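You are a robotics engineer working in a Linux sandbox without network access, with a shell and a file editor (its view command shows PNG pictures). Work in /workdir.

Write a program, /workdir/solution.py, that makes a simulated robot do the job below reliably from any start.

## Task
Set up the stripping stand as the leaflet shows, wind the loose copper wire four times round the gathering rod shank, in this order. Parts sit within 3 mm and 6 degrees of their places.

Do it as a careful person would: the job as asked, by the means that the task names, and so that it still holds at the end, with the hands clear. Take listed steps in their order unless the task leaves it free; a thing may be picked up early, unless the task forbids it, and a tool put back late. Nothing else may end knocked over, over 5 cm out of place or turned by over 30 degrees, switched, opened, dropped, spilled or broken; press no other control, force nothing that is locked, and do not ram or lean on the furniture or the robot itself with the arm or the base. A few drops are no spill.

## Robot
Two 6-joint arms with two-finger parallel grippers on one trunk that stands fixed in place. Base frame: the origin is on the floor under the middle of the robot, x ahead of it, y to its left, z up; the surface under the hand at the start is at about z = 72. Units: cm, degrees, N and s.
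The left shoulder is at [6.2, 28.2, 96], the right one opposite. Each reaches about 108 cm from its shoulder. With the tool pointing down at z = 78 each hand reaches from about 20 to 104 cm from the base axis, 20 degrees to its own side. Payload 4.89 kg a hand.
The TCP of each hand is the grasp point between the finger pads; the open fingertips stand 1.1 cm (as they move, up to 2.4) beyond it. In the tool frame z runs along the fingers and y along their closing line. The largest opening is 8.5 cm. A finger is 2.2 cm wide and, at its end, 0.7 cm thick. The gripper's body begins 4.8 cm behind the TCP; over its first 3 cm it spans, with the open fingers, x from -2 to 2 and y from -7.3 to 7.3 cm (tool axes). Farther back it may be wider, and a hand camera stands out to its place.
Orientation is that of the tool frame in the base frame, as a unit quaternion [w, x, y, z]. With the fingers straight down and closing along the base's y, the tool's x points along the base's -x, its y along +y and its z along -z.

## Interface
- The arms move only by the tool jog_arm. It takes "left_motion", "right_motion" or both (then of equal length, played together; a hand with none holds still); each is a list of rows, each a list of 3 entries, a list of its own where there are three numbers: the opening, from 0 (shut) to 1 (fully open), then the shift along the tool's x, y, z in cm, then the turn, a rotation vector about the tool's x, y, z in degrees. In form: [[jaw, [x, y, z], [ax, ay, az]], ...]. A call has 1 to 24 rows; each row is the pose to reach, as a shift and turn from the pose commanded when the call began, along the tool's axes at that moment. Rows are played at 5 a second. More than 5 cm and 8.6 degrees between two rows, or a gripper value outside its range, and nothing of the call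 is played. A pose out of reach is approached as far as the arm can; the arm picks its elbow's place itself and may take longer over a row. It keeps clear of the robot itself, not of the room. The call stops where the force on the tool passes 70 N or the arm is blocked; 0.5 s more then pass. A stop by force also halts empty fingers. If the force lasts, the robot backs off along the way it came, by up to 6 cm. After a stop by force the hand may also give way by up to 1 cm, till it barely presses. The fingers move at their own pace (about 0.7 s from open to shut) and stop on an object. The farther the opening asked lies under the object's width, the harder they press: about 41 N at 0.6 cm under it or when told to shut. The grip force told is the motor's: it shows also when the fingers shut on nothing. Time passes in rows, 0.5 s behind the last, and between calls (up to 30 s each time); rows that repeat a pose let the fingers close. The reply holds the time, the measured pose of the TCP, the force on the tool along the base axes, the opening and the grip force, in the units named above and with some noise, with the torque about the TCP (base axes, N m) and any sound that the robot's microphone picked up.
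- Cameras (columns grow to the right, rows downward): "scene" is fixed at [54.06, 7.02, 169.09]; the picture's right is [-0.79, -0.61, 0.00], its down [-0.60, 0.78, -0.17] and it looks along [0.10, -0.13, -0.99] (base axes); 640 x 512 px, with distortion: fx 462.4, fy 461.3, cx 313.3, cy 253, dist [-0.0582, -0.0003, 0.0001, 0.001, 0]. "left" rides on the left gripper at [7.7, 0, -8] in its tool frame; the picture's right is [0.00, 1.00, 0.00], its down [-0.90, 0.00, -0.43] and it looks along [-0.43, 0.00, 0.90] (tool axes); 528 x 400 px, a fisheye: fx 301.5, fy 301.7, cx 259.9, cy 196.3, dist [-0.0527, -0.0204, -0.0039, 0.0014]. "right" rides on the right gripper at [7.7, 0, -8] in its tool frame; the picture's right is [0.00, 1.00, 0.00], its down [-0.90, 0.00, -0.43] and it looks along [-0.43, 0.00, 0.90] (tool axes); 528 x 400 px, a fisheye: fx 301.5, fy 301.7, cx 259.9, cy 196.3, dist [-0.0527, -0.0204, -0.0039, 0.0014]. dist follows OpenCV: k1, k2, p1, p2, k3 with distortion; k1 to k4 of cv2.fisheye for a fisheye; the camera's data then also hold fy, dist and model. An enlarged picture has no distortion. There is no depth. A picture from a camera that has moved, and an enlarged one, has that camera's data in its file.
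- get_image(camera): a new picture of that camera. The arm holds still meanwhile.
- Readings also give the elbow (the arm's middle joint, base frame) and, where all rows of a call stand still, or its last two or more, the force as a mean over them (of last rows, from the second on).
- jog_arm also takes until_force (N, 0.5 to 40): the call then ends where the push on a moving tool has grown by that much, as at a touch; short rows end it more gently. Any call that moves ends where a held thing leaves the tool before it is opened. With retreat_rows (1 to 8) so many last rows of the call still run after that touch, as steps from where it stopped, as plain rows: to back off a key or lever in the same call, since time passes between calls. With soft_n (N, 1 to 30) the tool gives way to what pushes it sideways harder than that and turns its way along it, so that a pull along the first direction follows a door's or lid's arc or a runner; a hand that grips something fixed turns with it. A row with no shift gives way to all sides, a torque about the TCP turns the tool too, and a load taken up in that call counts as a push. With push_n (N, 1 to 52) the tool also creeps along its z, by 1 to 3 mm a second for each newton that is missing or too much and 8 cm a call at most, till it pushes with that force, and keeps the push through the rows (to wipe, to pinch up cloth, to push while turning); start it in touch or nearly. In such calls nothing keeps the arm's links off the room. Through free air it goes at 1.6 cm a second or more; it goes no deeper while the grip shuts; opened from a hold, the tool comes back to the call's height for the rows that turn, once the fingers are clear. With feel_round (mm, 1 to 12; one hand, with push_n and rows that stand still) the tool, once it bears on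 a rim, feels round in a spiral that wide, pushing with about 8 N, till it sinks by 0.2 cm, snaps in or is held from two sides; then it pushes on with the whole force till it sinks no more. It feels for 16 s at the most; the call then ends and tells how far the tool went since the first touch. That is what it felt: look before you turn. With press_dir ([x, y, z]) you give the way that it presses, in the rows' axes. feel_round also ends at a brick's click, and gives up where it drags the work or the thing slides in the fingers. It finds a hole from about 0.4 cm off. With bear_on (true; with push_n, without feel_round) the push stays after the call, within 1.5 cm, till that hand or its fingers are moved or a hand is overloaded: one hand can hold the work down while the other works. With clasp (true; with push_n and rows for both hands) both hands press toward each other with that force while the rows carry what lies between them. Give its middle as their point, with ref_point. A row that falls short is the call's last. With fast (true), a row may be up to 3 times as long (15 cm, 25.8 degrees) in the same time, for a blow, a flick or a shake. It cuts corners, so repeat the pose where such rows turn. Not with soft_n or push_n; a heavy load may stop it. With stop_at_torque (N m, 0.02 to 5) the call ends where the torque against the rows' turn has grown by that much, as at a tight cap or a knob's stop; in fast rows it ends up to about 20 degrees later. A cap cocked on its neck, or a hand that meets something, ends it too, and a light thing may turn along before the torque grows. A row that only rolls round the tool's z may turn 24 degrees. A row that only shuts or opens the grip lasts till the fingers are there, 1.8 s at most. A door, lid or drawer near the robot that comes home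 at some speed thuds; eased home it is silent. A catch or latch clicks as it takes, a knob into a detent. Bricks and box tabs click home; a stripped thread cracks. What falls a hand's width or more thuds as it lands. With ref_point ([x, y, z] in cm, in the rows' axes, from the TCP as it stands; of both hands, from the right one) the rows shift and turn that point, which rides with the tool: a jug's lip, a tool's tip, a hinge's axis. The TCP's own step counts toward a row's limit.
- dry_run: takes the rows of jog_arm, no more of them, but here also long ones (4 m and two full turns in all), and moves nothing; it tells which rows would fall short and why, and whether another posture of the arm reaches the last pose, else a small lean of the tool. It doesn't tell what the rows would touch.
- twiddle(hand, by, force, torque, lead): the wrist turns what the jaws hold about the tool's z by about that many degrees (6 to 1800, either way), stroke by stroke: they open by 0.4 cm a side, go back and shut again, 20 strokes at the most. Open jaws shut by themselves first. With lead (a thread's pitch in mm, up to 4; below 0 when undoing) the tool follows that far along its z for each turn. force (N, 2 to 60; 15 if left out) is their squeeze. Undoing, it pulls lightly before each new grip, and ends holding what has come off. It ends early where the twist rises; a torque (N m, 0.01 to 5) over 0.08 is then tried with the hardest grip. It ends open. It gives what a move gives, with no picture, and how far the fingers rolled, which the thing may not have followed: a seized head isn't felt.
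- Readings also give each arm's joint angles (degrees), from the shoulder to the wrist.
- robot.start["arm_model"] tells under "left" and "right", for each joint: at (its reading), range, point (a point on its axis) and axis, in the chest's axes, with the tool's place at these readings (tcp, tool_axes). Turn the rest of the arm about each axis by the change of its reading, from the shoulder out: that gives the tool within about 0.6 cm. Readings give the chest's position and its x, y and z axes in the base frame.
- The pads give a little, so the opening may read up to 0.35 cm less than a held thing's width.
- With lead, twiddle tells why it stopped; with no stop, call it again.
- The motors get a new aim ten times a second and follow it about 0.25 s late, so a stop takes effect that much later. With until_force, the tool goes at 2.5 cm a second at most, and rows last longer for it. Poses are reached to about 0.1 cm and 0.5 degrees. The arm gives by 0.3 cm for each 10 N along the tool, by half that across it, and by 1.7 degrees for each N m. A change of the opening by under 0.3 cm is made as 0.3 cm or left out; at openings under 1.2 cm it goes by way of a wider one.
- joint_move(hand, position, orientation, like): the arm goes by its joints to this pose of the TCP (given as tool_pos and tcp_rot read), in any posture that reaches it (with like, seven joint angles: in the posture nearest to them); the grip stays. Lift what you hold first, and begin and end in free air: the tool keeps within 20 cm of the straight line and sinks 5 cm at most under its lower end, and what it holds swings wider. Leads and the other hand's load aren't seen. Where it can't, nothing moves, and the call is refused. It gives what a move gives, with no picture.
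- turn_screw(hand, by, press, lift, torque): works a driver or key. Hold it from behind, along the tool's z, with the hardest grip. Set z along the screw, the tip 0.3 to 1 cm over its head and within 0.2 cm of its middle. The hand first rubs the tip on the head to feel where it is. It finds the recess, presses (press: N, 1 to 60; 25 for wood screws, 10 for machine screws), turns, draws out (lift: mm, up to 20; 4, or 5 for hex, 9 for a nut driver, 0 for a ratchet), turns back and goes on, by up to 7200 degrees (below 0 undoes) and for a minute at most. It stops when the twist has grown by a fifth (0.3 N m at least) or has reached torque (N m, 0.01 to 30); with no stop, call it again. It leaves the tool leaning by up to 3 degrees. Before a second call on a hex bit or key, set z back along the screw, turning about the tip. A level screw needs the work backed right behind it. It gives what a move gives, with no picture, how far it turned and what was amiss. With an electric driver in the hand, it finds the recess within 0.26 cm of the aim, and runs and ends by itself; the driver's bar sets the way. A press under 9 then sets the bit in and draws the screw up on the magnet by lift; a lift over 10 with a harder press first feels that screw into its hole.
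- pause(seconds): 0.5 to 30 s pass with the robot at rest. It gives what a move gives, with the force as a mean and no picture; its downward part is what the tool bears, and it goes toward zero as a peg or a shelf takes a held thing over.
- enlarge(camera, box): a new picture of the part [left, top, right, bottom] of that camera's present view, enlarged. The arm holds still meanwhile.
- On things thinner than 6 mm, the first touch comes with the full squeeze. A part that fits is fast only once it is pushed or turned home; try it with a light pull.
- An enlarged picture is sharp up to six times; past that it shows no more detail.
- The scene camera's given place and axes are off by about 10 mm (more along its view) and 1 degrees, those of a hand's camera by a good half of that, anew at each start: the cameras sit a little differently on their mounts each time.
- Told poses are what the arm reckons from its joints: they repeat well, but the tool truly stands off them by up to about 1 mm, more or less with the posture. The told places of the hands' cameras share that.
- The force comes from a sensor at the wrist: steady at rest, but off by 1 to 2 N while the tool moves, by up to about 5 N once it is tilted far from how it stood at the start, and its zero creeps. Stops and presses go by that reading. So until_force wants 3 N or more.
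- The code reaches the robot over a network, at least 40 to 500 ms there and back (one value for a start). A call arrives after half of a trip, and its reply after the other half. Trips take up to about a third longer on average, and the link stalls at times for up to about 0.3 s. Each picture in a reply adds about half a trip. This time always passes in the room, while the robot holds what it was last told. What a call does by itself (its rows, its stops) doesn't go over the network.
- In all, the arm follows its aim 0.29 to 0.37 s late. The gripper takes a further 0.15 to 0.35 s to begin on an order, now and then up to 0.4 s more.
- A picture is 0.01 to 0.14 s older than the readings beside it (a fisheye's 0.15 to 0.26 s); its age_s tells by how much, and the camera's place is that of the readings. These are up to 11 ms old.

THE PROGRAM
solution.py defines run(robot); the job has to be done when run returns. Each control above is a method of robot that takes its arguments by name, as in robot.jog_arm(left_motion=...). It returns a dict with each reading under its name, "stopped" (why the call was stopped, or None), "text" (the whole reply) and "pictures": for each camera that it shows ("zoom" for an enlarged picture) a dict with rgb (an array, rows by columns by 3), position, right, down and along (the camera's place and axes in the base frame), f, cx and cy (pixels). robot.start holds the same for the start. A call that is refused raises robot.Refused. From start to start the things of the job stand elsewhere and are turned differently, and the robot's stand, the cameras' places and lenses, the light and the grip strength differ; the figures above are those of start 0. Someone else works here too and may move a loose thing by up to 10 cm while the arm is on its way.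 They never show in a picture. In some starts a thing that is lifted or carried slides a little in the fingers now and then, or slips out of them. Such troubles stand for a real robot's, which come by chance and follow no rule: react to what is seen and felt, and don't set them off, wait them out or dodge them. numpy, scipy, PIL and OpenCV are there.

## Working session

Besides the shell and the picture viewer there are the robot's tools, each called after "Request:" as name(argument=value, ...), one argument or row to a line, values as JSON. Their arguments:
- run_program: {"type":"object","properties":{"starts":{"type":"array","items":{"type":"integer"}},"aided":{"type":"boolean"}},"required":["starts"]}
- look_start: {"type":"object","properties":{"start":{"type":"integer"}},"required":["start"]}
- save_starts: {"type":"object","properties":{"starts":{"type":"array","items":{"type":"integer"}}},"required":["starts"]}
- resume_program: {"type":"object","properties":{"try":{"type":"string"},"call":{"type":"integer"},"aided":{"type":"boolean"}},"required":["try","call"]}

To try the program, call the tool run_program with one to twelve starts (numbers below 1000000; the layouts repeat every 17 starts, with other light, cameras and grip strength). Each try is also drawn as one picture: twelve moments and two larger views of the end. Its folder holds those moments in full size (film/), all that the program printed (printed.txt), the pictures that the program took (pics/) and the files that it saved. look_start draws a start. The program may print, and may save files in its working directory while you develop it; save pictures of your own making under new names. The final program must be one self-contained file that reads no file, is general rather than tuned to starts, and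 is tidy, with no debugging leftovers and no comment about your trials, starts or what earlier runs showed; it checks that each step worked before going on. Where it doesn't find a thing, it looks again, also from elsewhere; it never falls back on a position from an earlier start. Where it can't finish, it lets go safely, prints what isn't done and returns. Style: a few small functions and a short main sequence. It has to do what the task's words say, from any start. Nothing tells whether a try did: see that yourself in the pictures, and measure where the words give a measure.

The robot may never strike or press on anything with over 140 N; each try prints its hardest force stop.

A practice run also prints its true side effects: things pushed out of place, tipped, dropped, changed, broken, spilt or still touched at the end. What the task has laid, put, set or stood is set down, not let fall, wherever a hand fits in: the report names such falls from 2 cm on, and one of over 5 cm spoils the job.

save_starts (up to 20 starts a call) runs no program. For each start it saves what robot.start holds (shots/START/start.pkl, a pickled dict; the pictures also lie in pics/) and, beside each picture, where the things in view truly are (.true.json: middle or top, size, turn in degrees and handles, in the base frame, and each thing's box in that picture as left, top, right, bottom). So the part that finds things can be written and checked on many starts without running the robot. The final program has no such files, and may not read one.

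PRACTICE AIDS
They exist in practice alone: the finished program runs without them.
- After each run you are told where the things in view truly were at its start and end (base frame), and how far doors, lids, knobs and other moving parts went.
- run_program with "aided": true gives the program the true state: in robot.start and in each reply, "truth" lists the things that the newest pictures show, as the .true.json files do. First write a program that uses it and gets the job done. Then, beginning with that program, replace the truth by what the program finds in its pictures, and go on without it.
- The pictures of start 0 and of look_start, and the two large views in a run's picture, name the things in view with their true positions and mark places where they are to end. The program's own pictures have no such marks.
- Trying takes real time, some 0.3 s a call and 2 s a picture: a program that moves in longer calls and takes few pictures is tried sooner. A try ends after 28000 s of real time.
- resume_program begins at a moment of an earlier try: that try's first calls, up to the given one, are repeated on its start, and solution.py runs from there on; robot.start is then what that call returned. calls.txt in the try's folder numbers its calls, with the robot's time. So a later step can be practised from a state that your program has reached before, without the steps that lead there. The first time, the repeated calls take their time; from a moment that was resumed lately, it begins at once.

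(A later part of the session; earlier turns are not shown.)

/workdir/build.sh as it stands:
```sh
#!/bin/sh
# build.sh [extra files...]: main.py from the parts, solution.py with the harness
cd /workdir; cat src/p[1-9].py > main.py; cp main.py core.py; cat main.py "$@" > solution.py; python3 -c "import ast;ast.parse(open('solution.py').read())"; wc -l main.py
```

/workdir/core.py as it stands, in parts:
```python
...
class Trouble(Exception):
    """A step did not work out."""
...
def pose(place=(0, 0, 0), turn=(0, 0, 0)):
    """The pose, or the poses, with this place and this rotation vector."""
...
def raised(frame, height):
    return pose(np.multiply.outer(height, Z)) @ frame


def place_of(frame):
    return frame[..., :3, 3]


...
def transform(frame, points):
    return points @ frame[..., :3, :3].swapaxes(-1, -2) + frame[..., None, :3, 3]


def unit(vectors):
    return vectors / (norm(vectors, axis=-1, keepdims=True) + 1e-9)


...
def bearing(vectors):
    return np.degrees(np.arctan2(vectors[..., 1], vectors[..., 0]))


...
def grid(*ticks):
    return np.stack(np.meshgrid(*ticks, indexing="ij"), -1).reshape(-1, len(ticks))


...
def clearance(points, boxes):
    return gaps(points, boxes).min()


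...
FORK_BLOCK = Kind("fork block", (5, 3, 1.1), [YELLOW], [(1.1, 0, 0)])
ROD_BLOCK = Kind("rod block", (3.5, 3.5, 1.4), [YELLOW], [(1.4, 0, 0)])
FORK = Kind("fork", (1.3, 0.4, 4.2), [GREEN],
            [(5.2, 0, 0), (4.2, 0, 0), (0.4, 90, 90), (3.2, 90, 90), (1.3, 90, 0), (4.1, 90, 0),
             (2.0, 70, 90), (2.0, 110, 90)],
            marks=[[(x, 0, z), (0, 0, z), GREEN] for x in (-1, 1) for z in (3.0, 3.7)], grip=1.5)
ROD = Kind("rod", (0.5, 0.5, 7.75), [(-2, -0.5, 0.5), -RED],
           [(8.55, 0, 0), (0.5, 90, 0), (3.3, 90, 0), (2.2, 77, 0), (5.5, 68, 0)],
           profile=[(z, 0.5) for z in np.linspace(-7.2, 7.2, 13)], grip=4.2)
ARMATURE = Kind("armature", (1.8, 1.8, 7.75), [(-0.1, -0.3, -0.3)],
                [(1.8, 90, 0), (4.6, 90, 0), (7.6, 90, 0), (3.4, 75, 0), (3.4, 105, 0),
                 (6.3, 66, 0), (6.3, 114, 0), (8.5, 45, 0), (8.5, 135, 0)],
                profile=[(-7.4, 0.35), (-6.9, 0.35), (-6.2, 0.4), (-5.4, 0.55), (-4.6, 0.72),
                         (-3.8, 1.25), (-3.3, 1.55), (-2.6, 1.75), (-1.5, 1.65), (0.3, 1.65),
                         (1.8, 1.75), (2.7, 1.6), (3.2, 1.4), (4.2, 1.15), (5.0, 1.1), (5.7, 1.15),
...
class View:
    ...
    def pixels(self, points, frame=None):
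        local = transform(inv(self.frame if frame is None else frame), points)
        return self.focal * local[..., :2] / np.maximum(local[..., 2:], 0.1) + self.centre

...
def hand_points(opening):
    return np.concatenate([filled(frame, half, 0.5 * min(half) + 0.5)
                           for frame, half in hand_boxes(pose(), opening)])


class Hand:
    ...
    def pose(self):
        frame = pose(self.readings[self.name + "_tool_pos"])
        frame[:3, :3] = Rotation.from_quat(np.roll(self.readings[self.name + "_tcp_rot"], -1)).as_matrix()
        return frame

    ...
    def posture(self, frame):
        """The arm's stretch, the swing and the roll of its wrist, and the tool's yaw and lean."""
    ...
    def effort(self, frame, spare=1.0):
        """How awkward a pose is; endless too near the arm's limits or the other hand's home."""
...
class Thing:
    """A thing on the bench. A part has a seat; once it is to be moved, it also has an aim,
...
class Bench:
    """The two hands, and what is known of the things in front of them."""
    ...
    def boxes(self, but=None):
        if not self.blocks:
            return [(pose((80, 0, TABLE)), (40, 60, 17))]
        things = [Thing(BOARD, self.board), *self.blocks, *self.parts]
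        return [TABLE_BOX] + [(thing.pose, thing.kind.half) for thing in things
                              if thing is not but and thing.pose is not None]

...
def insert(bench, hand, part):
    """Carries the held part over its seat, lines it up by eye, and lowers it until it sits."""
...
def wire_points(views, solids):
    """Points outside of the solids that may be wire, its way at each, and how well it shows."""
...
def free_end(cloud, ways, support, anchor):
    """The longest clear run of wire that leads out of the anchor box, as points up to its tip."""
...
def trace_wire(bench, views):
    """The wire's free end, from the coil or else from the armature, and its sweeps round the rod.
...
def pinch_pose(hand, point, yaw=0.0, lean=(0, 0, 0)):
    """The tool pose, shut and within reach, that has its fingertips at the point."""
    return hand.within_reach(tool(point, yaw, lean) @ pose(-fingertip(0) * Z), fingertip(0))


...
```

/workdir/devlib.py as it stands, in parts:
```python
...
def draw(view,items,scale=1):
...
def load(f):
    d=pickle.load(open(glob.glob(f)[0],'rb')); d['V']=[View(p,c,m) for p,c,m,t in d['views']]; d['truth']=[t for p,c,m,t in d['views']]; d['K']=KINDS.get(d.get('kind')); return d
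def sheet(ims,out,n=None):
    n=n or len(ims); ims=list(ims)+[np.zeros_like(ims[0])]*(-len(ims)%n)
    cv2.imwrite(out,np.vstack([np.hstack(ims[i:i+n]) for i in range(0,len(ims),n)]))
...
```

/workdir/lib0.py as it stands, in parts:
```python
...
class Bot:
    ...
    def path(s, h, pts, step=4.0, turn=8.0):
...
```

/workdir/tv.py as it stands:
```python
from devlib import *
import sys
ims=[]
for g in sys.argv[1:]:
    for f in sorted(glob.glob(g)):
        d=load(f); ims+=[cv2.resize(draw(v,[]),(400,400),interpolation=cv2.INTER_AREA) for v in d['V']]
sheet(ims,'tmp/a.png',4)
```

```bash
cd /workdir && grep -n -E "=====|\*|plan|pinch|held|feel|!" runs/051_start69/log.txt | sed -n 1,75p | cut -c1-220; python3 tv.py 'runs/051_start69/f04[5-9]_held.pkl' runs/051_start69/f050_held.pkl; cat runs/051_start69/printed.txt | head -30
```

```text
1:[23|50] ===== seat fork
3:[28|84] plan right w 0.8 pick yaw 22 lean [-0. -0.  0.] place yaw -0 lean [-0.  0.  0.] 0.0s
5:[32|94]   feel right short 0.05 [0.0, -0.6, 0.2] 1.96
8:[40|111]   feel right short 1.32 [0.4, -0.2, 0.4] 0.8
10:[48|130] ===== seat fork
12:[52|138] plan right w 0.8 pick yaw 23 lean [ 0. -0.  0.] place yaw -0 lean [-0.  0.  0.] 0.0s
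14:[56|148]   feel right short 0.04 [-0.3, 0.1, 0.5] 1.88
19:[67|166]   feel right short 1.33 [0.0, 0.0, 0.2] 0.8
21:[75|184] ===== seat rod
23:[80|196] plan left w 1.0 pick yaw -12 lean [ 0. -0.  0.] place yaw -35 lean [-0.  0.  0.] 0.4s
25:[84|207]   feel left short 0.09 [-0.4, 0.0, 0.7] 2.09
28:[92|221]   feel left short 1.56 [0.0, -0.1, 0.9] 0.99
30:[100|237] ===== seat armature
32:[105|249] plan right w 3.6 pick yaw 72 lean [ 1.  7. -0.] place yaw 90 lean [-0. 11.  0.] 0.0s
34:[110|266]   feel right short 0.05 [-0.3, -0.2, 0.3] 5.6
41:[125|287]   feel right short 4.60 [-0.7, -0.6, -2.9] 3.32
44:[130|291]   feel right short 4.49 [-0.8, 0.0, -3.5] 3.32
52:[154|334] ===== seat armature
54:[159|354] plan left w 3.6 pick yaw -93 lean [-1. -6.  0.] place yaw -90 lean [-0.  0.  0.] 0.0s
56:[164|368]   feel left short 0.03 [0.0, 0.0, 0.8] 5.64
59:[173|386]   feel left short 1.20 [-0.4, 0.0, -1.6] 3.28
61:[181|404] ===== wind
62:[201|447] * seen 0.08,-0.03 0.11,-0.07 -0.03,0.02 0.00,-0.01 true 0.02,0.03 0.02,-0.00
63:[221|502] * trace44 len 18.5 sweep -10..25 tip [15.3  7.  -4.6]
64:[224|521]   feel right short 0.07 [0.1, -0.1, -0.2] 1.96
65:[225|522]   pinch right 1.0 from tip, yaw 153 lean [-4. -8.  0.]
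66:[231|542]   feel right short 0.10 [0.8, 0.1, -0.7] 0.0
67:[231|542] * drawn start 23 loose 5.7 -> [200.  17.] [0.8, 0.1, -0.7]
68:[232|551]   feel right short 0.14 [-1.1, 1.2, -0.9] 0.0
69:[233|551]   held False 120 [ -0.  -16.3   4.7] [ 0. -0.  0.] [-1.1, 1.2, -0.9]
70:[235|572]   feel right short 0.05 [0.6, -2.5, -0.9] 0.0
71:[236|572]   held True 300 [ 0.1 14.7  4.8] [ 0. -0.  0.] [0.6, -2.5, -0.9]
72:[238|592]   feel right short 0.04 [-1.0, 2.3, -0.2] 0.0
73:[239|592]   held True 480 [ -0.  -13.1   4.8] [-0.  0.  0.] [-1.0, 2.3, -0.2]
74:[241|609]   feel right short 0.13 [0.9, -3.0, -0.5] 0.0
75:[242|609]   held True 660 [ 0.  11.5  4.9] [ 0.  0. -0.] [0.9, -3.0, -0.5]
76:[244|624]   feel right short 0.09 [-0.9, 2.0, -0.5] 0.0
77:[245|624]   held True 840 [-0.1 -9.8  4.8] [ 0.  0. -0.] [-0.9, 2.0, -0.5]
78:[246|637]   feel right short 0.25 [1.0, -2.7, -0.6] 0.0
79:[247|637]   held True 1020 [0.2 8.  4.8] [-0. -0.  0.] [1.0, -2.7, -0.6]
80:[248|639]   feel right short 14.12 [-0.2, -0.2, -0.5] 0.0
81:[249|639]    ! stopped in row 1 (right hand): the force on the tool passed its limit at 70 N (the readings are from after the []
82:[250|643]   feel right short 0.14 [2.8, -2.5, 0.1] 3.36
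83:[261|665] ===== wind
84:[281|709] * seen 0.09,0.13 0.09,-0.17 0.17,-0.30 -0.13,-0.31 true 0.22,-0.27 -0.08,-0.30
85:[281|709] plan right w 2.4 pick yaw 90 lean [-0. -1.  0.] place yaw 90 lean [-0. 12.  0.] 0.0s
87:[286|723]   feel right short 0.06 [0.0, -0.3, 0.0] 4.44
88:[289|728]   feel right short 0.55 [-0.6, -0.2, -3.0] 2.37
89:[311|776] * seen 0.14,-0.00 0.09,-0.11 0.17,-0.31 -0.04,-0.22 true 0.22,-0.27 -0.08,-0.20
90:[311|776] plan right w 2.4 pick yaw 89 lean [-0.  0.  0.] place yaw 90 lean [-0.  0.  0.] 0.0s
92:[316|790]   feel right short 0.04 [-0.1, -0.1, -0.2] 4.4
93:[319|795]   feel right short 0.51 [-0.5, -0.6, -3.0] 2.32
94:[341|842] * seen 0.08,-0.03 0.12,-0.05 0.17,-0.32 -0.15,-0.19 true 0.22,-0.27 -0.08,-0.20
95:[341|842] plan right w 2.4 pick yaw 89 lean [-0. -1.  0.] place yaw 90 lean [-0.  0.  0.] 0.0s
97:[346|857]   feel right short 0.09 [0.1, -0.4, -0.4] 4.44
98:[349|862]   feel right short 0.47 [-0.1, -0.5, -2.9] 2.37
99:[371|909] * seen 0.07,-0.02 0.14,-0.04 0.17,-0.31 -0.13,-0.10 true 0.22,-0.27 -0.08,-0.10
100:[371|909] plan right w 1.0 pick yaw 16 lean [ 3.  1. -0.] place yaw 15 lean [-0.  0.  0.] 0.0s
102:[375|920]   feel right short 1.45 [-0.4, -0.2, 1.0] 2.09
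103:[387|942] ===== wind
104:[407|987] * seen 0.05,0.03 0.08,-0.04 -0.01,0.35 -0.09,-0.21 true 0.02,0.43 0.02,-0.20
105:[407|987] plan right w 2.4 pick yaw 89 lean [ 1.  1. -0.] place yaw 90 lean [-0. 12.  0.] 0.0s
107:[412|1001]   feel right short 0.10 [0.5, -0.2, 0.8] 4.44
108:[415|1006]   feel right short 0.49 [-0.8, -0.3, 0.7] 2.32
109:[437|1054] * seen 0.06,0.03 0.12,-0.15 -0.09,0.28 -0.07,-0.30 true 0.02,-0.37 0.02,-0.30
110:[437|1054] plan right w 2.4 pick yaw 89 lean [-0. -0.  0.] place yaw 90 lean [-0.  0.  0.] 0.0s
112:[442|1068]   feel right short 0.06 [0.1, -0.2, 0.2] 4.4
113:[445|1073]   feel right short 0.52 [0.3, -0.3, -2.9] 2.37
114:[467|1120] * seen 0.03,0.02 0.11,-0.16 0.04,-0.36 -0.04,-0.21 true 0.02,-0.37 0.02,-0.20
115:[467|1120] plan right w 2.4 pick yaw 89 lean [ 0.  1. -0.] place yaw 90 lean [-0.  0.  0.] 0.0s
117:[472|1134]   feel right short 0.07 [0.1, -0.2, -0.2] 4.4
118:[475|1139]   feel right short 0.47 [-0.2, -0.8, -0.6] 2.32
119:[497|1187] * seen 0.01,0.06 0.13,-0.09 0.03,-0.37 -0.05,-0.27 true 0.02,-0.37 -0.08,-0.10
120:[497|1187] plan right w 2.4 pick yaw 89 lean [-0. -0.  0.] place yaw 90 lean [-0.  0.  0.] 0.0s
122:[502|1201]   feel right short 0.06 [0.3, 0.0, -0.4] 4.4
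Trouble: the armature has swung too far in the grip.
[201|447] * seen 0.08,-0.03 0.11,-0.07 -0.03,0.02 0.00,-0.01 true 0.02,0.03 0.02,-0.00
[221|502] * trace44 len 18.5 sweep -10..25 tip [15.3  7.  -4.6]
[231|542] * drawn start 23 loose 5.7 -> [200.  17.] [0.8, 0.1, -0.7]
[249|639]    ! stopped in row 1 (right hand): the force on the tool passed its limit at 70 N (the readings are from after the []
Trouble: the wire has run short.
[281|709] * seen 0.09,0.13 0.09,-0.17 0.17,-0.30 -0.13,-0.31 true 0.22,-0.27 -0.08,-0.30
[311|776] * seen 0.14,-0.00 0.09,-0.11 0.17,-0.31 -0.04,-0.22 true 0.22,-0.27 -0.08,-0.20
[341|842] * seen 0.08,-0.03 0.12,-0.05 0.17,-0.32 -0.15,-0.19 true 0.22,-0.27 -0.08,-0.20
[371|909] * seen 0.07,-0.02 0.14,-0.04 0.17,-0.31 -0.13,-0.10 true 0.22,-0.27 -0.08,-0.10
Trouble: something is in the way of the rod.
[407|987] * seen 0.05,0.03 0.08,-0.04 -0.01,0.35 -0.09,-0.21 true 0.02,0.43 0.02,-0.20
[437|1054] * seen 0.06,0.03 0.12,-0.15 -0.09,0.28 -0.07,-0.30 true 0.02,-0.37 0.02,-0.30
[467|1120] * seen 0.03,0.02 0.11,-0.16 0.04,-0.36 -0.04,-0.21 true 0.02,-0.37 0.02,-0.20
[497|1187] * seen 0.01,0.06 0.13,-0.09 0.03,-0.37 -0.05,-0.27 true 0.02,-0.37 -0.08,-0.10
[527|1253] * seen 0.05,0.14 0.11,-0.14 0.03,-0.36 -0.06,-0.33 true 0.02,-0.37 0.02,-0.30
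[557|1320] * seen 0.05,0.15 0.11,-0.14 0.04,-0.35 -0.04,-0.30 true 0.02,-0.37 0.02,-0.20
[587|1386] * seen 0.04,0.15 0.08,-0.15 0.04,-0.37 -0.09,-0.32 true 0.02,-0.37 0.02,-0.20
[617|1452] * seen -0.01,-0.05 0.15,-0.05 0.04,-0.36 -0.12,-0.05 true 0.02,-0.37 -0.08,-0.00
[646|1513] * seen 0.08,-0.02 0.12,-0.06 0.04,-0.36! -0.14,-0.06 true -2.08,-8.57 -0.08,-0.10
Trouble: a part has left its seat.
Trouble: the rod is not where it was seen.
t
    step(bench)
    ~~~~^^^^^^^
  File "solution.py", line 1147, in set_up_and_wind
    wind(bench)
    ~~~~^^^^^^^
  File "solution.py", line 1255, in wind
    if LOG['winds'] > 3: raise SystemError('dev: enough')
```

View /workdir/tmp/a.png

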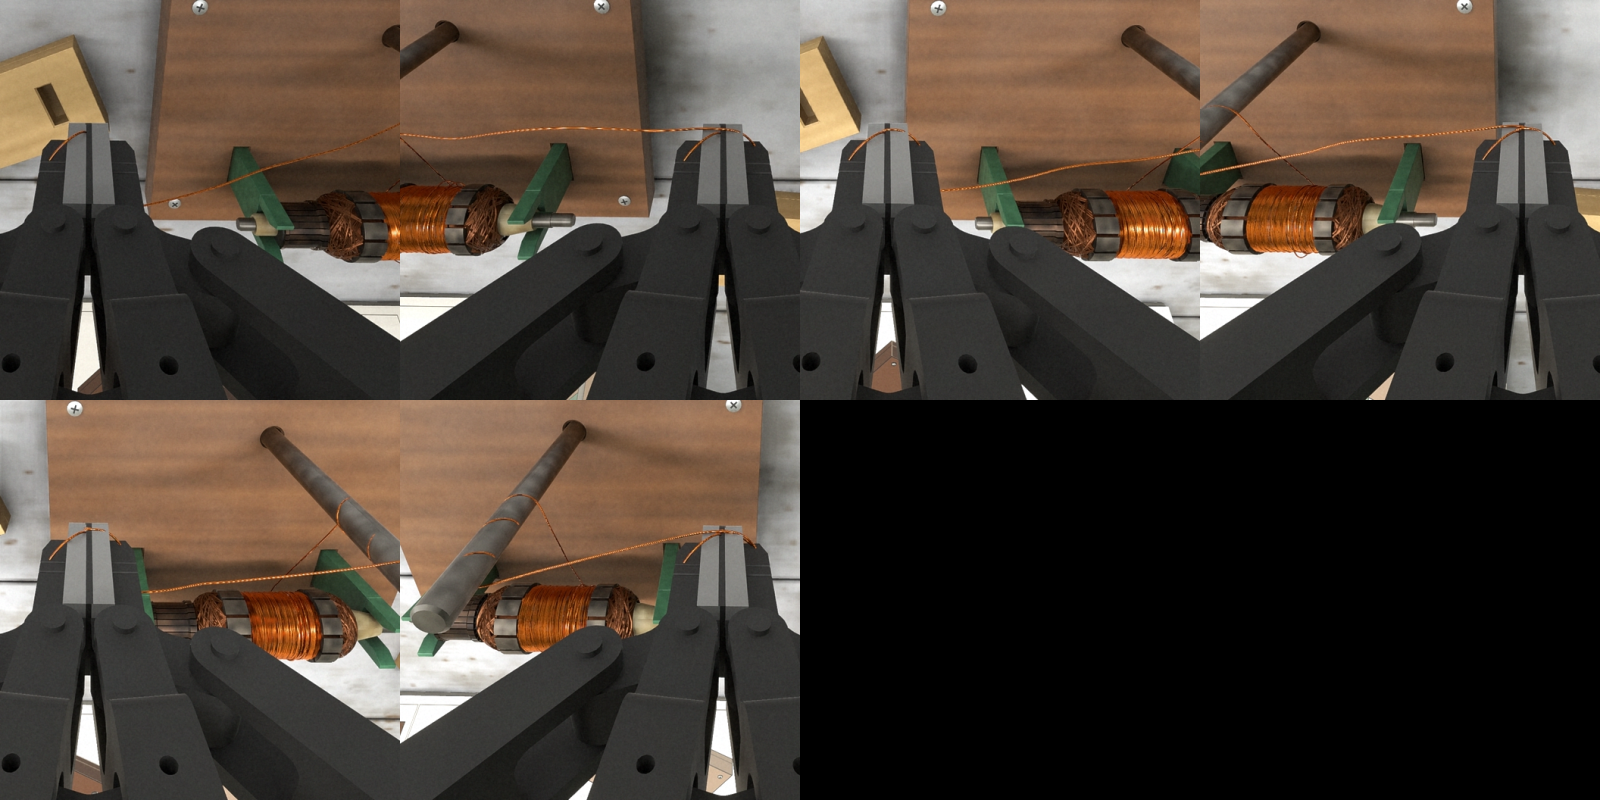

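```bash
cd /workdir; cp -r src src_v8; grep -n -E "=====|\*|pinch" runs/051_start74/log.txt | cut -c1-200; cat tw3.py; cat devlib.py; python3 tv.py runs/051_start74/f027_wire.pkl
```

```text
1:[23|52] ===== seat fork
10:[48|138] ===== seat fork
19:[72|196] ===== seat rod
28:[97|253] ===== seat armature
39:[126|320] ===== wind
40:[146|366] * seen 0.08,-0.03 0.11,-0.02 -0.00,0.03 0.01,0.04 true 0.03,0.03 0.13,0.02
41:[146|366] * trace27 len 17.25 sweep -21..35 tip [8.5 5.9 0.8]
42:[156|396] ===== wind
43:[176|443] * seen 0.09,-0.05 0.10,-0.01 -0.03,0.03 -0.00,0.05 true 0.03,0.03 0.13,0.02
44:[176|443] * trace28 len 17.0 sweep -21..35 tip [8.5 5.9 0.6]
45:[186|474] ===== wind
46:[206|522] * seen 0.08,-0.03 0.13,-0.00 0.00,0.04 0.02,0.05 true 0.03,0.03 0.13,0.02
47:[206|522] * trace29 len 17.0 sweep -21..35 tip [8.5 6.  0.5]
48:[216|553] ===== wind
from devlib import *
import sys,types,core
r=types.SimpleNamespace(start={'left_opening':8.5,'right_opening':8.5})
def cv_(bench,d,m): raise Trouble('needs more views %s'%m.round(1))
core.close_views=cv_
for f in sorted(sum([glob.glob(g) for g in sys.argv[1:]],[])):
    d=load(f); st=pickle.load(open(sorted(glob.glob(f.rsplit('/',1)[0]+'/state_1??.pkl'))[0],'rb'))
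    b=Bench(r); b.board=d['board']; b.blocks=[Thing(k,p) for k,p in zip((FORK_BLOCK,ROD_BLOCK),st['blocks'])]
    b.parts=[Thing(k,p,s) for k,p,s in zip((FORK,FORK,ROD,ARMATURE),d['parts'],d['seats'])]; b.sweep=d['sweep']
    try:
        run,sw=trace_wire(b,d['V']); print(f[5:],round(b.sweep),'len',len(run)/4,sw[0].round(),np.median(sw).round(),sw[-1].round(),transform(inv(b.parts[2].seat),run[[0,-1]]).round(1).tolist())
    except Trouble as t: print(f[5:],round(b.sweep),t)
from core import *
import pickle,glob,time,json
def truth_of(start):
    tr=[]
    for f in glob.glob(f'shots/{start%17}/pics/*.true.json'):
        for t in json.load(open(f))['things']:
            if not any(t['name']==u['name'] and t.get('centre')==u.get('centre') for u in tr): tr.append(t)
    return tr
def draw(view,items,scale=1):
    im=np.clip(view.rgb[...,::-1],0,255).astype(np.uint8).copy()
    im=cv2.resize(im,None,fx=scale,fy=scale,interpolation=cv2.INTER_CUBIC)
    for kind,T in items:
        eye=transform(inv(T),place_of(view.frame)[None]); side=unit(np.cross(kind.axis,unit(kind.base-eye)))
        e=transform(T,kind.base+kind.core*np.sign(side)+kind.radius*side)
        for u,v in (view.pixels(e)+.5)*scale-.5:
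            if abs(u)<5000 and abs(v)<5000: cv2.circle(im,(int(u*16),int(v*16)),20,(255,255,0),-1,cv2.LINE_AA,4)
    return im
def survey_data(d):
    keep,_=pickle.load(open(d+'/views.pkl','rb'))
    V=[(View(p,c,pose()),tag) for p,c,tag in keep]
    wide=[v for v,t in V if t=='wide']; cal=[v for v,t in V if t=='cal']
    b,_=search(BOARD,wide); b,m=calibrate(cal,b)
    for v in wide: v.mount=m[v.camera]
    return wide,cal,b
KINDS={k.name:k for k in (FORK,ROD,ARMATURE,BOARD,FORK_BLOCK,ROD_BLOCK)}
def load(f):
    d=pickle.load(open(glob.glob(f)[0],'rb')); d['V']=[View(p,c,m) for p,c,m,t in d['views']]; d['truth']=[t for p,c,m,t in d['views']]; d['K']=KINDS.get(d.get('kind')); return d
def sheet(ims,out,n=None):
    n=n or len(ims); ims=list(ims)+[np.zeros_like(ims[0])]*(-len(ims)%n)
    cv2.imwrite(out,np.vstack([np.hstack(ims[i:i+n]) for i in range(0,len(ims),n)]))
def boxdraw(im,v,boxes,scale=1,col=(0,255,255)):
    for F,h in boxes:
        c=transform(F,grid(*[(-x,x) for x in h])); p=(v.pixels(c)+.5)*scale-.5
        for i in range(8):
            for j in range(i):
                if bin(i^j).count('1')==1: cv2.line(im,tuple(int(x) for x in p[i]),tuple(int(x) for x in p[j]),col,1,cv2.LINE_AA)
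    return im
```

View /workdir/tmp/a.png

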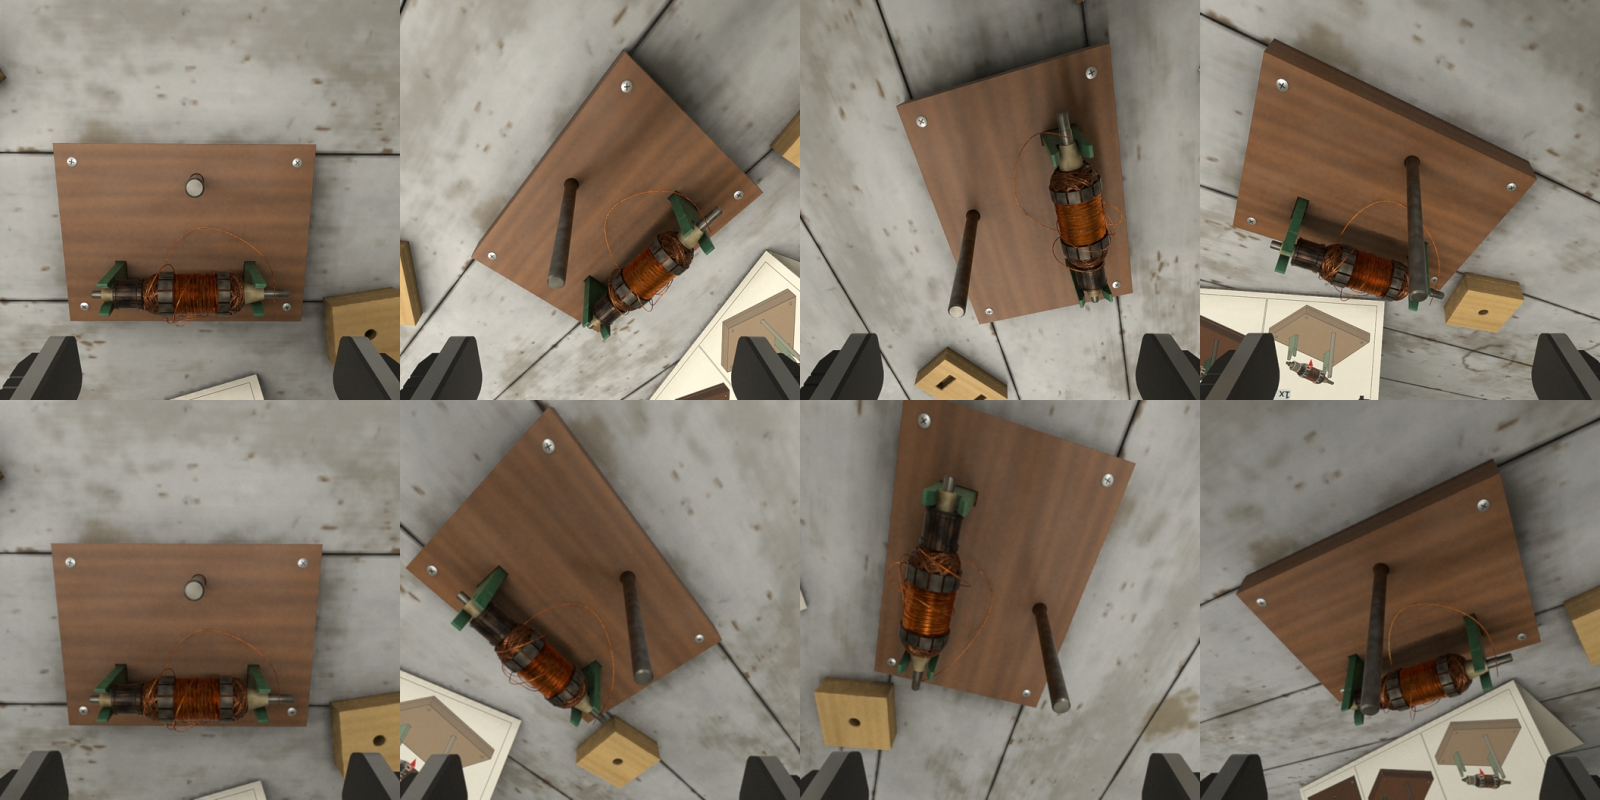

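```bash
cd /workdir && cat > tq.py <<'E'
# tq.py globs: offline pinch choice
from devlib import *
import sys,types,core
np.set_printoptions(precision=1,suppress=True,linewidth=200)
r=types.SimpleNamespace(start={'left_opening':8.5,'right_opening':8.5})
def cv_(bench,d,m): raise Trouble('needs more views %s'%m.round(1))
core.close_views=cv_
def bench_of(f):
    d=load(f); st=pickle.load(open(sorted(glob.glob(f.rsplit('/',1)[0]+'/state_*.pkl'))[0],'rb'))
    b=Bench(r); b.board=d['board']; b.blocks=[Thing(k,p) for k,p in zip((FORK_BLOCK,ROD_BLOCK),st['blocks'])]
    b.parts=[Thing(k,p,s) for k,p,s in zip((FORK,FORK,ROD,ARMATURE),d['parts'],d['seats'])]; b.sweep=d['sweep']
    return b,d
def run_of(f):
    b,d=bench_of(f); c=f[:-4]+'.npy'
    if not glob.glob(c): np.save(c,trace_wire(b,d['V'])[0])
    return b,np.load(c)
E
cat > tmp/t1.py <<'E'
import sys; sys.path.insert(0,'/workdir')
from tq import *
b,run=run_of('runs/051_start74/f027_wire.pkl')
print(place_of(b.board)); boxes=b.boxes()
for i in range(len(run)-2,1,-4):
    way = unit(run[min(i + 3, len(run) - 1)] - run[max(i - 3, 0)]); out=[]
    for slant, depth, flip in grid((35, 20, 0, -25), (0.35, 0.05), (0, 180)):
        lean = np.clip(slant - np.degrees(np.arcsin(way[2])), min(slant - 10, -20), 45) * unit(np.cross(Z, way))
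        for hand in b.hands:
            frame = pinch_pose(hand, run[i] - depth * Z, bearing(way) + flip, lean)
            if hand.effort(frame,0)<np.inf:
                body = transform(raised(frame, [0, 2.5, 5]), hand_points(2.0))
                c=[clearance(body,[x]) for x in boxes]
                out.append((round(min(c),2),int(np.argmin(c)),hand.name,int(slant),int(flip),hand.posture(frame)[4].round().tolist()))
    print(i,transform(inv(b.parts[2].seat),run[[i]])[0],way,len(out),max(out,default=0))
E
./build.sh >/dev/null; python3 tmp/t1.py
```

```text
[73.8 -0.  73.4]
66 [8.4 5.9 0.3] [ 0.4 -0.1  0.9] 24 (np.float64(-0.81), 7, 'right', 35, 180, [-6.0, -19.0, 0.0])
62 [ 7.9  6.1 -0.4] [ 0.5 -0.1  0.8] 24 (np.float64(-1.07), 7, 'right', -25, 180, [-8.0, -34.0, 0.0])
58 [ 7.5  6.2 -1.3] [0.5 0.  0.9] 32 (np.float64(-1.61), 7, 'right', 35, 180, [0.0, -20.0, 0.0])
54 [ 6.9  6.1 -2.1] [0.6 0.2 0.8] 24 (np.float64(-1.4), 7, 'right', -25, 0, [11.0, -33.0, 0.0])
50 [ 6.3  5.8 -2.8] [0.6 0.4 0.7] 24 (np.float64(-1.18), 7, 'right', -25, 0, [20.0, -29.0, 0.0])
46 [ 5.8  5.4 -3.5] [0.5 0.5 0.7] 32 (np.float64(-1.11), 7, 'right', -25, 180, [26.0, -23.0, 0.0])
42 [ 5.4  4.8 -4.1] [0.5 0.7 0.5] 32 (np.float64(-1.32), 7, 'right', 20, 180, [7.0, -5.0, 0.0])
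38 [ 4.9  4.  -4.5] [0.4 0.8 0.4] 32 (np.float64(-1.51), 7, 'right', 20, 180, [5.0, -3.0, 0.0])
34 [ 4.6  3.2 -4.9] [0.3 0.8 0.4] 32 (np.float64(-1.56), 7, 'right', 0, 180, [19.0, -7.0, 0.0])
30 [ 4.3  2.4 -5.3] [0.2 0.9 0.4] 32 (np.float64(-1.56), 7, 'right', 20, 180, [1.0, -0.0, 0.0])
26 [ 4.1  1.5 -5.6] [0.1 1.  0.2] 32 (np.float64(-1.56), 7, 'right', 20, 180, [-9.0, 1.0, 0.0])
22 [ 4.1  0.5 -5.7] [-0.1  1.   0. ] 32 (np.float64(-1.49), 7, 'right', 0, 180, [3.0, 0.0, -0.0])
18 [ 4.3 -0.5 -5.7] [-0.4  0.9 -0. ] 32 (np.float64(-1.43), 7, 'right', 35, 180, [-35.0, -15.0, 0.0])
14 [ 4.9 -1.3 -5.5] [-0.6  0.7 -0.3] 32 (np.float64(-1.08), 7, 'right', 35, 180, [-35.0, -28.0, 0.0])
10 [ 5.5 -1.9 -5.2] [-0.7  0.6 -0.4] 32 (np.float64(-0.52), 7, 'right', 35, 180, [-27.0, -36.0, 0.0])
6 [ 6.3 -2.4 -4.8] [-0.8  0.4 -0.4] 24 (np.float64(-0.95), 7, 'right', 35, 180, [-21.0, -40.0, 0.0])
2 [ 7.1 -2.7 -4.3] [-0.7  0.3 -0.7] 24 (np.float64(-1.52), 7, 'right', -25, 180, [-7.0, -14.0, 0.0])
```

```bash
cd /workdir && for s in 79 96 91 68 72 76 80; do echo == $s; grep -E "wind|\*|pinch|plan.*w (1.0|2.4)" runs/051_start$s/log.txt | sed -n '2,$p' | cut -c1-150; done
```

```text
== 79
[125|322] ===== wind
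[146|375] * seen 0.10,-0.05 0.03,-0.03 -0.01,0.01 -0.09,-0.00 true -0.01,-0.05 -0.10,-0.05
[171|445] * trace25 len 18.0 sweep 22..52 tip [ 8.8 11.4 -1.3]
[174|461]   pinch right 1.0 from tip, yaw -10 lean [ 9. -5.  0.]
[179|474] * drawn start 54 loose 11.2 -> [200.   13.9] [2.1, 0.3, -0.3]
[222|628] * seen 0.10,0.12 0.11,-0.05 0.31,-0.17 -0.16,-0.22 true 0.29,-0.25 -0.10,-0.25
[222|628] plan right w 2.4 pick yaw 90 lean [ -0. -14.   0.] place yaw 90 lean [-0. -3.  0.] 0.0s
[253|705] * seen 0.08,-0.00 0.11,-0.02 0.29,-0.10 -0.09,-0.03 true 0.29,-0.15 -0.10,-0.15
[253|705] plan right w 1.0 pick yaw 15 lean [ 1.  3. -0.] place yaw 15 lean [ 0.  0. -0.] 0.0s
[283|777] * seen 0.02,-0.03 0.13,-0.02 0.09,-0.19 -0.26,-0.07 true 0.09,-0.25 -0.20,-0.15
[283|777] plan right w 2.4 pick yaw 91 lean [ 0. -1.  0.] place yaw 90 lean [ 0.  0. -0.] 0.0s
[314|855] * seen 0.09,-0.03 0.09,-0.02 0.30,-0.05 -0.03,-0.10 true 0.29,-0.15 -0.00,-0.15
[314|855] plan right w 1.0 pick yaw 30 lean [ 1.  3. -0.] place yaw 10 lean [ 0.  0. -0.] 0.0s
[344|928] * seen 0.11,-0.02 0.13,-0.04 0.24,-0.16 -0.09,-0.14 true 0.19,-0.25 -0.00,-0.25
[344|928] plan right w 1.0 pick yaw 29 lean [ 1.  2. -0.] place yaw 10 lean [ 0.  0. -0.] 0.0s
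[374|1000] * seen 0.09,-0.02 0.11,0.00 0.18,-0.17 -0.11,-0.15 true 0.09,-0.25 -0.10,-0.25
[384|1032] ===== wind
[405|1085] * seen 0.08,-0.04 0.10,-0.01 0.17,-0.20 -0.12,-0.15 true 0.09,-0.25 -0.10,-0.25
[405|1085] plan right w 2.4 pick yaw 89 lean [ -0. -16.   0.] place yaw 90 lean [-0. -3.  0.] 0.0s
[436|1161] * seen 0.11,-0.02 0.10,-0.01 0.23,-0.01 -0.04,0.02 true 0.19,-0.05 -0.00,-0.05
[436|1161] plan right w 1.0 pick yaw 15 lean [ 0.  2. -0.] place yaw 15 lean [ 0.  0. -0.] 0.0s
[466|1234] * seen 0.11,-0.02 0.10,0.02 0.18,-0.08 -0.09,-0.03 true 0.19,-0.15 -0.10,-0.05
[466|1234] * trace40 len 1.5 sweep 1514..1531 tip [-0.   1.8  5.4]
== 96
[125|322] ===== wind
[146|374] * seen 0.05,-0.05 0.01,0.01 0.03,-0.02 -0.09,0.07 true 0.05,-0.04 -0.05,-0.10
[171|444] * trace25 len 18.0 sweep 23..52 tip [ 9.  11.5 -1.4]
[175|466]   pinch left 1.0 from tip, yaw -8 lean [-2.  6.  0.]
[180|479] * drawn start 54 loose 11.2 -> [200.   14.3] [2.0, 1.3, -0.5]
[221|625] * seen 0.11,0.13 0.16,-0.18 0.30,-0.27 -0.08,-0.28 true 0.35,-0.34 -0.05,-0.40
[221|625] plan right w 2.4 pick yaw 90 lean [  0. -14.   0.] place yaw 90 lean [-0. -3.  0.] 0.0s
[252|702] * seen 0.03,0.02 0.13,0.04 0.30,-0.26 -0.02,-0.01 true 0.35,-0.34 0.05,-0.10
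[252|702] plan right w 1.0 pick yaw 15 lean [ 2.  3. -0.] place yaw 15 lean [-0. -0.  0.] 0.0s
[282|774] * seen 0.11,-0.03 0.07,-0.02 0.30,-0.15 -0.06,-0.12 true 0.35,-0.24 0.05,-0.20
[282|774] plan right w 1.0 pick yaw 31 lean [ 1.  2. -0.] place yaw 10 lean [-0. -0.  0.] 0.0s
[312|847] * seen 0.09,-0.03 0.06,-0.00 0.20,-0.09 -0.10,-0.14 true 0.25,-0.14 -0.05,-0.30
[322|878] ===== wind
[343|932] * seen 0.11,-0.02 0.08,-0.02 0.20,-0.09 -0.09,-0.12 true 0.25,-0.14 -0.05,-0.30
[343|932] plan right w 1.0 pick yaw 16 lean [ 0.  2. -0.] place yaw 15 lean [-0. -0.  0.] 0.0s
[373|1004] * seen 0.08,-0.04 0.09,-0.03 0.15,-0.06 -0.14,-0.14 true 0.15,-0.14 -0.05,-0.30
[373|1004] plan right w 2.4 pick yaw 89 lean [ -0. -15.   0.] place yaw 90 lean [-0. -3.  0.] 0.0s
[404|1081] * seen 0.12,-0.06 0.13,0.02 0.24,-0.18 -0.07,-0.01 true 0.25,-0.24 0.05,-0.10
[404|1081] plan right w 1.0 pick yaw 30 lean [ 1.  2. -0.] place yaw 10 lean [-0. -0.  0.] 0.0s
[434|1154] * seen 0.07,-0.03 0.12,-0.02 0.18,-0.08 -0.07,-0.04 true 0.25,-0.14 -0.05,-0.20
[434|1154] * trace39 len 1.75 sweep 1522..1518 tip [0.4 2.1 5.2]
== 91
[176|418] ===== wind
[196|463] * seen 0.09,-0.07 0.03,0.00 0.03,0.03 -0.06,-0.04 true 0.10,0.06 -0.00,-0.03
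[196|463] * trace44 len 16.75 sweep -32..35 tip [ 8.7  6.  -0.3]
[199|482]   pinch right 6.5 from tip, yaw 49 lean [-17.  11.   0.]
[203|491] * drawn start 51 loose 7.0 -> [110.   9.] [0.7, -0.8, -0.2]
[226|543] * seen 0.05,-0.04 0.01,-0.09 0.02,-0.01 -0.06,0.10 true 0.10,0.06 -0.00,0.07
[226|543] * trace45 len 20.0 sweep -25..48 tip [4.7 5.2 5.1]
[230|565]   pinch left 1.0 from tip, yaw -32 lean [16. 23. -0.]
[234|576] * drawn start 54 loose 13.0 -> [200.   17.1] [1.3, 0.2, -1.0]
[277|745] * seen -0.03,0.10 0.03,-0.06 0.13,-0.33 -0.06,-0.01 true 0.20,-0.34 -0.00,-0.03
[277|745] plan left w 1.0 pick yaw -29 lean [ 3.  0. -0.] place yaw -30 lean [ 0.  0. -0.] 0.0s
[306|808] * seen -0.03,0.10 0.02,-0.04 0.17,-0.13 -0.06,-0.00 true 0.10,0.06 -0.00,-0.03
[306|808] plan left w 1.0 pick yaw -13 lean [-1. -1.  0.] place yaw -35 lean [ 0.  0. -0.] 0.0s
[335|872] * seen -0.01,0.11 0.05,-0.06 0.03,0.21 -0.05,-0.01 true 0.10,0.26 -0.00,-0.03
[335|872] plan left w 1.0 pick yaw -30 lean [-1. -1.  0.] place yaw -30 lean [ 0.  0. -0.] 0.0s
[364|936] * seen -0.04,0.06 0.02,-0.07 0.03,-0.01 -0.07,-0.03 true -0.00,0.06 -0.00,-0.03
[364|936] * trace56 len 5.0 sweep 1565..1567 tip [-2.7  3.6  5.1]
== 68
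[186|422] ===== wind
[206|465] * seen 0.09,-0.10 0.10,-0.01 -0.01,0.01 -0.03,-0.06 true 0.05,0.06 0.05,-0.04
[206|465] * trace47 len 17.75 sweep -22..-276 tip [ 0.7  6.5 -3.2]
[209|484]   pinch right 2.5 from tip, yaw 52 lean [ 4. -3.  0.]
[212|493] * drawn start -267 loose 9.4 -> [-266.8   16.5] [-0.1, -2.2, -0.3]
[254|656] * seen 0.03,0.14 0.10,-0.15 0.38,0.08 0.08,-0.29 true 0.35,0.16 0.15,-0.34
[254|656] plan right w 2.4 pick yaw 91 lean [-0.  0.  0.] place yaw 90 lean [-0. 12.  0.] 0.0s
[284|724] * seen 0.02,-0.11 0.03,0.00 0.34,0.09 0.08,-0.03 true 0.35,0.16 0.15,-0.04
[284|724] plan right w 1.0 pick yaw 14 lean [-1.  2.  0.] place yaw 15 lean [-0. -0.  0.] 0.0s
[313|786] * seen 0.06,-0.14 0.05,0.01 0.07,-0.04 0.08,-0.04 true 0.05,-0.04 0.15,-0.04
[333|836] * trace56 len 7.0 sweep -1546..-1566 tip [-4.1 -5.5  5.2]
== 72
[123|312] ===== wind
[145|365] * seen 0.06,0.05 0.07,-0.02 0.02,0.02 0.02,-0.14 true -0.05,0.12 -0.05,-0.15
[145|365] * trace25 len 18.0 sweep -22..-280 tip [ 1.1  6.8 -3. ]
[149|388]   pinch left 2.5 from tip, yaw 48 lean [-2.  1.  0.]
[151|395] * drawn start -269 loose 9.6 -> [-269.2   16.4] [-0.2, -2.2, 0.1]
[194|565] * seen 0.07,0.11 0.05,-0.13 0.29,0.27 -0.06,-0.26 true 0.25,0.42 -0.05,-0.25
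[194|565] plan right w 2.4 pick yaw 90 lean [ -0. -15.   0.] place yaw 90 lean [-0. -3.  0.] 0.0s
[226|642] * seen 0.04,0.02 0.05,0.02 0.30,0.28 -0.02,-0.04 true 0.25,0.32 -0.05,0.05
[226|642] plan left w 1.0 pick yaw -14 lean [-2.  2.  0.] place yaw -15 lean [-0.  0.  0.] 0.0s
[257|714] * seen 0.09,-0.05 0.06,0.02 0.36,0.08 -0.03,-0.04 true 0.25,0.22 -0.05,0.05
[257|714] plan left w 1.0 pick yaw -30 lean [-0.  3.  0.] place yaw -10 lean [-0.  0.  0.] 0.0s
[288|787] * seen 0.04,-0.04 0.03,0.01 0.43,0.02 0.00,-0.03 true 0.35,0.12 -0.05,0.05
[288|787] plan left w 1.0 pick yaw -29 lean [ 0.  3. -0.] place yaw -10 lean [-0.  0.  0.] 0.1s
[319|859] * seen 0.03,0.01 0.05,0.03 0.03,-0.00 -0.00,-0.04 true -0.05,0.12 -0.05,0.05
[340|915] * trace36 len 6.0 sweep -1534..-1553 tip [-2.2 -5.1  6.4]
== 76
[122|301] ===== wind
[142|346] * seen 0.09,0.03 0.13,0.02 0.00,-0.00 -0.05,0.07 true -0.00,0.02 -0.00,0.02
[142|346] * trace25 len 18.25 sweep -21..-278 tip [ 1.   7.  -2.9]
[145|364]   pinch right 1.5 from tip, yaw 41 lean [ 0. -0.  0.]
[147|371] * drawn start -274 loose 11.0 -> [-273.6   16.4] [-0.1, -1.7, 0.1]
[189|535] * seen 0.13,0.12 0.06,-0.14 0.34,0.01 -0.06,-0.29 true 0.30,0.02 -0.10,-0.28
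[189|535] plan right w 2.4 pick yaw 90 lean [-0.  0.  0.] place yaw 90 lean [ 0. 12. -0.] 0.0s
[219|604] * seen 0.07,-0.07 0.03,-0.02 0.29,0.02 -0.03,-0.05 true 0.30,0.02 -0.00,0.02
[219|604] plan right w 1.0 pick yaw 14 lean [-0.  3.  0.] place yaw 15 lean [-0. -0.  0.] 0.0s
[248|668] * seen 0.07,-0.05 0.06,-0.03 0.33,0.04 -0.03,-0.05 true 0.30,0.02 -0.00,-0.08
[248|668] plan right w 1.0 pick yaw 11 lean [-0.  2.  0.] place yaw 35 lean [-0. -0.  0.] 0.1s
[277|733] * seen 0.07,-0.00 0.10,-0.03 0.05,0.05 -0.03,-0.06 true -0.00,0.02 -0.00,-0.08
[277|733] * trace35 len 4.5 sweep -1534..-1550 tip [-1.5 -4.2  5.7]
== 80
[124|342] ===== wind
[144|394] * seen 0.13,-0.03 0.14,0.03 -0.01,-0.00 0.02,0.08 true 0.00,0.01 0.10,0.07
[144|394] * trace25 len 18.0 sweep -21..-280 tip [ 1.2  7.  -3. ]
[147|413]   pinch right 1.0 from tip, yaw 39 lean [ 0. -1.  0.]
[149|421] * drawn start -276 loose 11.2 -> [-276.4   16.4] [-0.1, -1.7, -1.6]
[191|597] * seen 0.13,0.04 0.12,-0.16 0.29,0.16 0.01,-0.30 true 0.30,0.11 0.10,-0.33
[191|597] plan right w 2.4 pick yaw 90 lean [-0. -1.  0.] place yaw 90 lean [ 0. 12. -0.] 0.0s
[221|675] * seen 0.10,-0.05 0.10,0.03 0.07,0.05 -0.02,0.07 true 0.10,0.01 0.10,-0.03
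[221|675] * trace33 len 4.25 sweep -1567..-1564 tip [-2.3 -3.4  5.5]
```

```bash
cd /workdir && ls runs/051_start{79,96}/*wire.pkl; cat > tmp/t2.py <<'E'
import sys; sys.path.insert(0,'/workdir')
from tq import *
ims=[]
for f in sorted(glob.glob('runs/051_start79/*wire.pkl'))[1:]+sorted(glob.glob('runs/051_start96/*wire.pkl'))[1:]:
    bench,d=bench_of(f); *_, rod, armature = bench.parts
    solids = bench.boxes(but=armature) + [(armature.pose, (1.8, 1.8, 3.8)), (armature.pose, (0.6, 0.6, 8))]
    feed = rod.seat @ pose((5, 0, -1.5)), (4.5, 4, 4.5)
    for k in range(2):
        c=wire_points(d['V'],solids+[feed])
        run=free_end(*c,(rod.pose, (1.1, 1.1, 8)))
        print(f,transform(inv(rod.seat),run).round(1).tolist())
    for v in [d['V'][k] for k in (0,2,3,6)]:
        u,w=v.pixels(transform(rod.seat,np.array([[0,0,3.5]])))[0].astype(int); s=int(v.focal*4.5/norm(place_of(v.frame-rod.seat)))
        ims.append(cv2.resize(np.pad(draw(v,[]),((s,s),(s,s),(0,0)))[w:w+2*s,u:u+2*s],(400,400),interpolation=cv2.INTER_CUBIC))
sheet(ims,'tmp/a.png',4)
E
python3 tmp/t2.py
```

```text
runs/051_start79/f025_wire.pkl
runs/051_start79/f037_wire.pkl
runs/051_start79/f040_wire.pkl
runs/051_start96/f025_wire.pkl
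runs/051_start96/f035_wire.pkl
runs/051_start96/f039_wire.pkl
runs/051_start79/f037_wire.pkl [[0.2, 0.8, 4.9], [0.1, 0.9, 5.1], [0.1, 0.9, 5.1], [0.1, 1.0, 5.2], [0.1, 1.0, 5.2], [0.0, 1.2, 5.3], [-0.0, 1.3, 5.3], [-0.1, 1.5, 5.5], [-0.2, 1.6, 5.5], [-0.2, 1.6, 5.6]]
runs/051_start79/f037_wire.pkl [[0.2, 0.8, 5.0], [0.1, 0.9, 5.1], [0.1, 1.0, 5.1], [0.0, 1.2, 5.3], [0.0, 1.3, 5.3], [-0.1, 1.5, 5.5], [-0.2, 1.6, 5.5], [-0.2, 1.6, 5.6]]
runs/051_start79/f040_wire.pkl [[0.2, 0.9, 4.7], [0.2, 1.1, 4.9], [0.2, 1.1, 5.0], [0.2, 1.2, 5.1], [0.1, 1.3, 5.1], [0.1, 1.4, 5.2], [0.0, 1.6, 5.3], [-0.0, 1.8, 5.4], [-0.1, 1.9, 5.5]]
runs/051_start79/f040_wire.pkl [[0.3, 0.9, 4.7], [0.2, 1.0, 4.8], [0.2, 1.1, 5.0], [0.1, 1.2, 5.1], [0.2, 1.3, 5.1], [0.1, 1.5, 5.2], [0.0, 1.6, 5.3], [-0.0, 1.8, 5.4], [-0.1, 1.9, 5.5], [-0.1, 1.9, 5.5]]
runs/051_start96/f035_wire.pkl [[-0.7, 0.9, 4.7], [-0.8, 1.2, 4.9], [-0.8, 1.3, 5.0], [-0.8, 1.4, 5.0], [-0.8, 1.5, 5.1], [-0.8, 1.6, 5.3], [-0.8, 1.7, 5.3], [-0.8, 1.8, 5.5]]
runs/051_start96/f035_wire.pkl [[-0.6, 0.9, 4.7], [-0.8, 1.1, 4.8], [-0.8, 1.2, 4.9], [-0.8, 1.4, 5.0], [-0.8, 1.5, 5.1], [-0.8, 1.6, 5.2], [-0.8, 1.8, 5.3], [-0.8, 1.8, 5.5]]
runs/051_start96/f039_wire.pkl [[0.1, 0.9, 4.4], [0.0, 1.1, 4.5], [0.0, 1.2, 4.6], [0.0, 1.4, 4.6], [0.1, 1.5, 4.7], [0.1, 1.6, 4.8], [0.2, 1.8, 5.0], [0.3, 1.9, 5.0], [0.4, 2.0, 5.1], [0.4, 2.0, 5.3], [0.4, 2.0, 5.3]]
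runs/051_start96/f039_wire.pkl [[0.1, 0.9, 4.4], [0.1, 1.0, 4.4], [0.1, 1.2, 4.6], [0.0, 1.4, 4.7], [0.1, 1.5, 4.8], [0.1, 1.6, 4.8], [0.2, 1.8, 5.0], [0.3, 1.9, 5.0], [0.4, 2.0, 5.1], [0.4, 2.0, 5.3], [0.5, 2.0, 5.3]]
```

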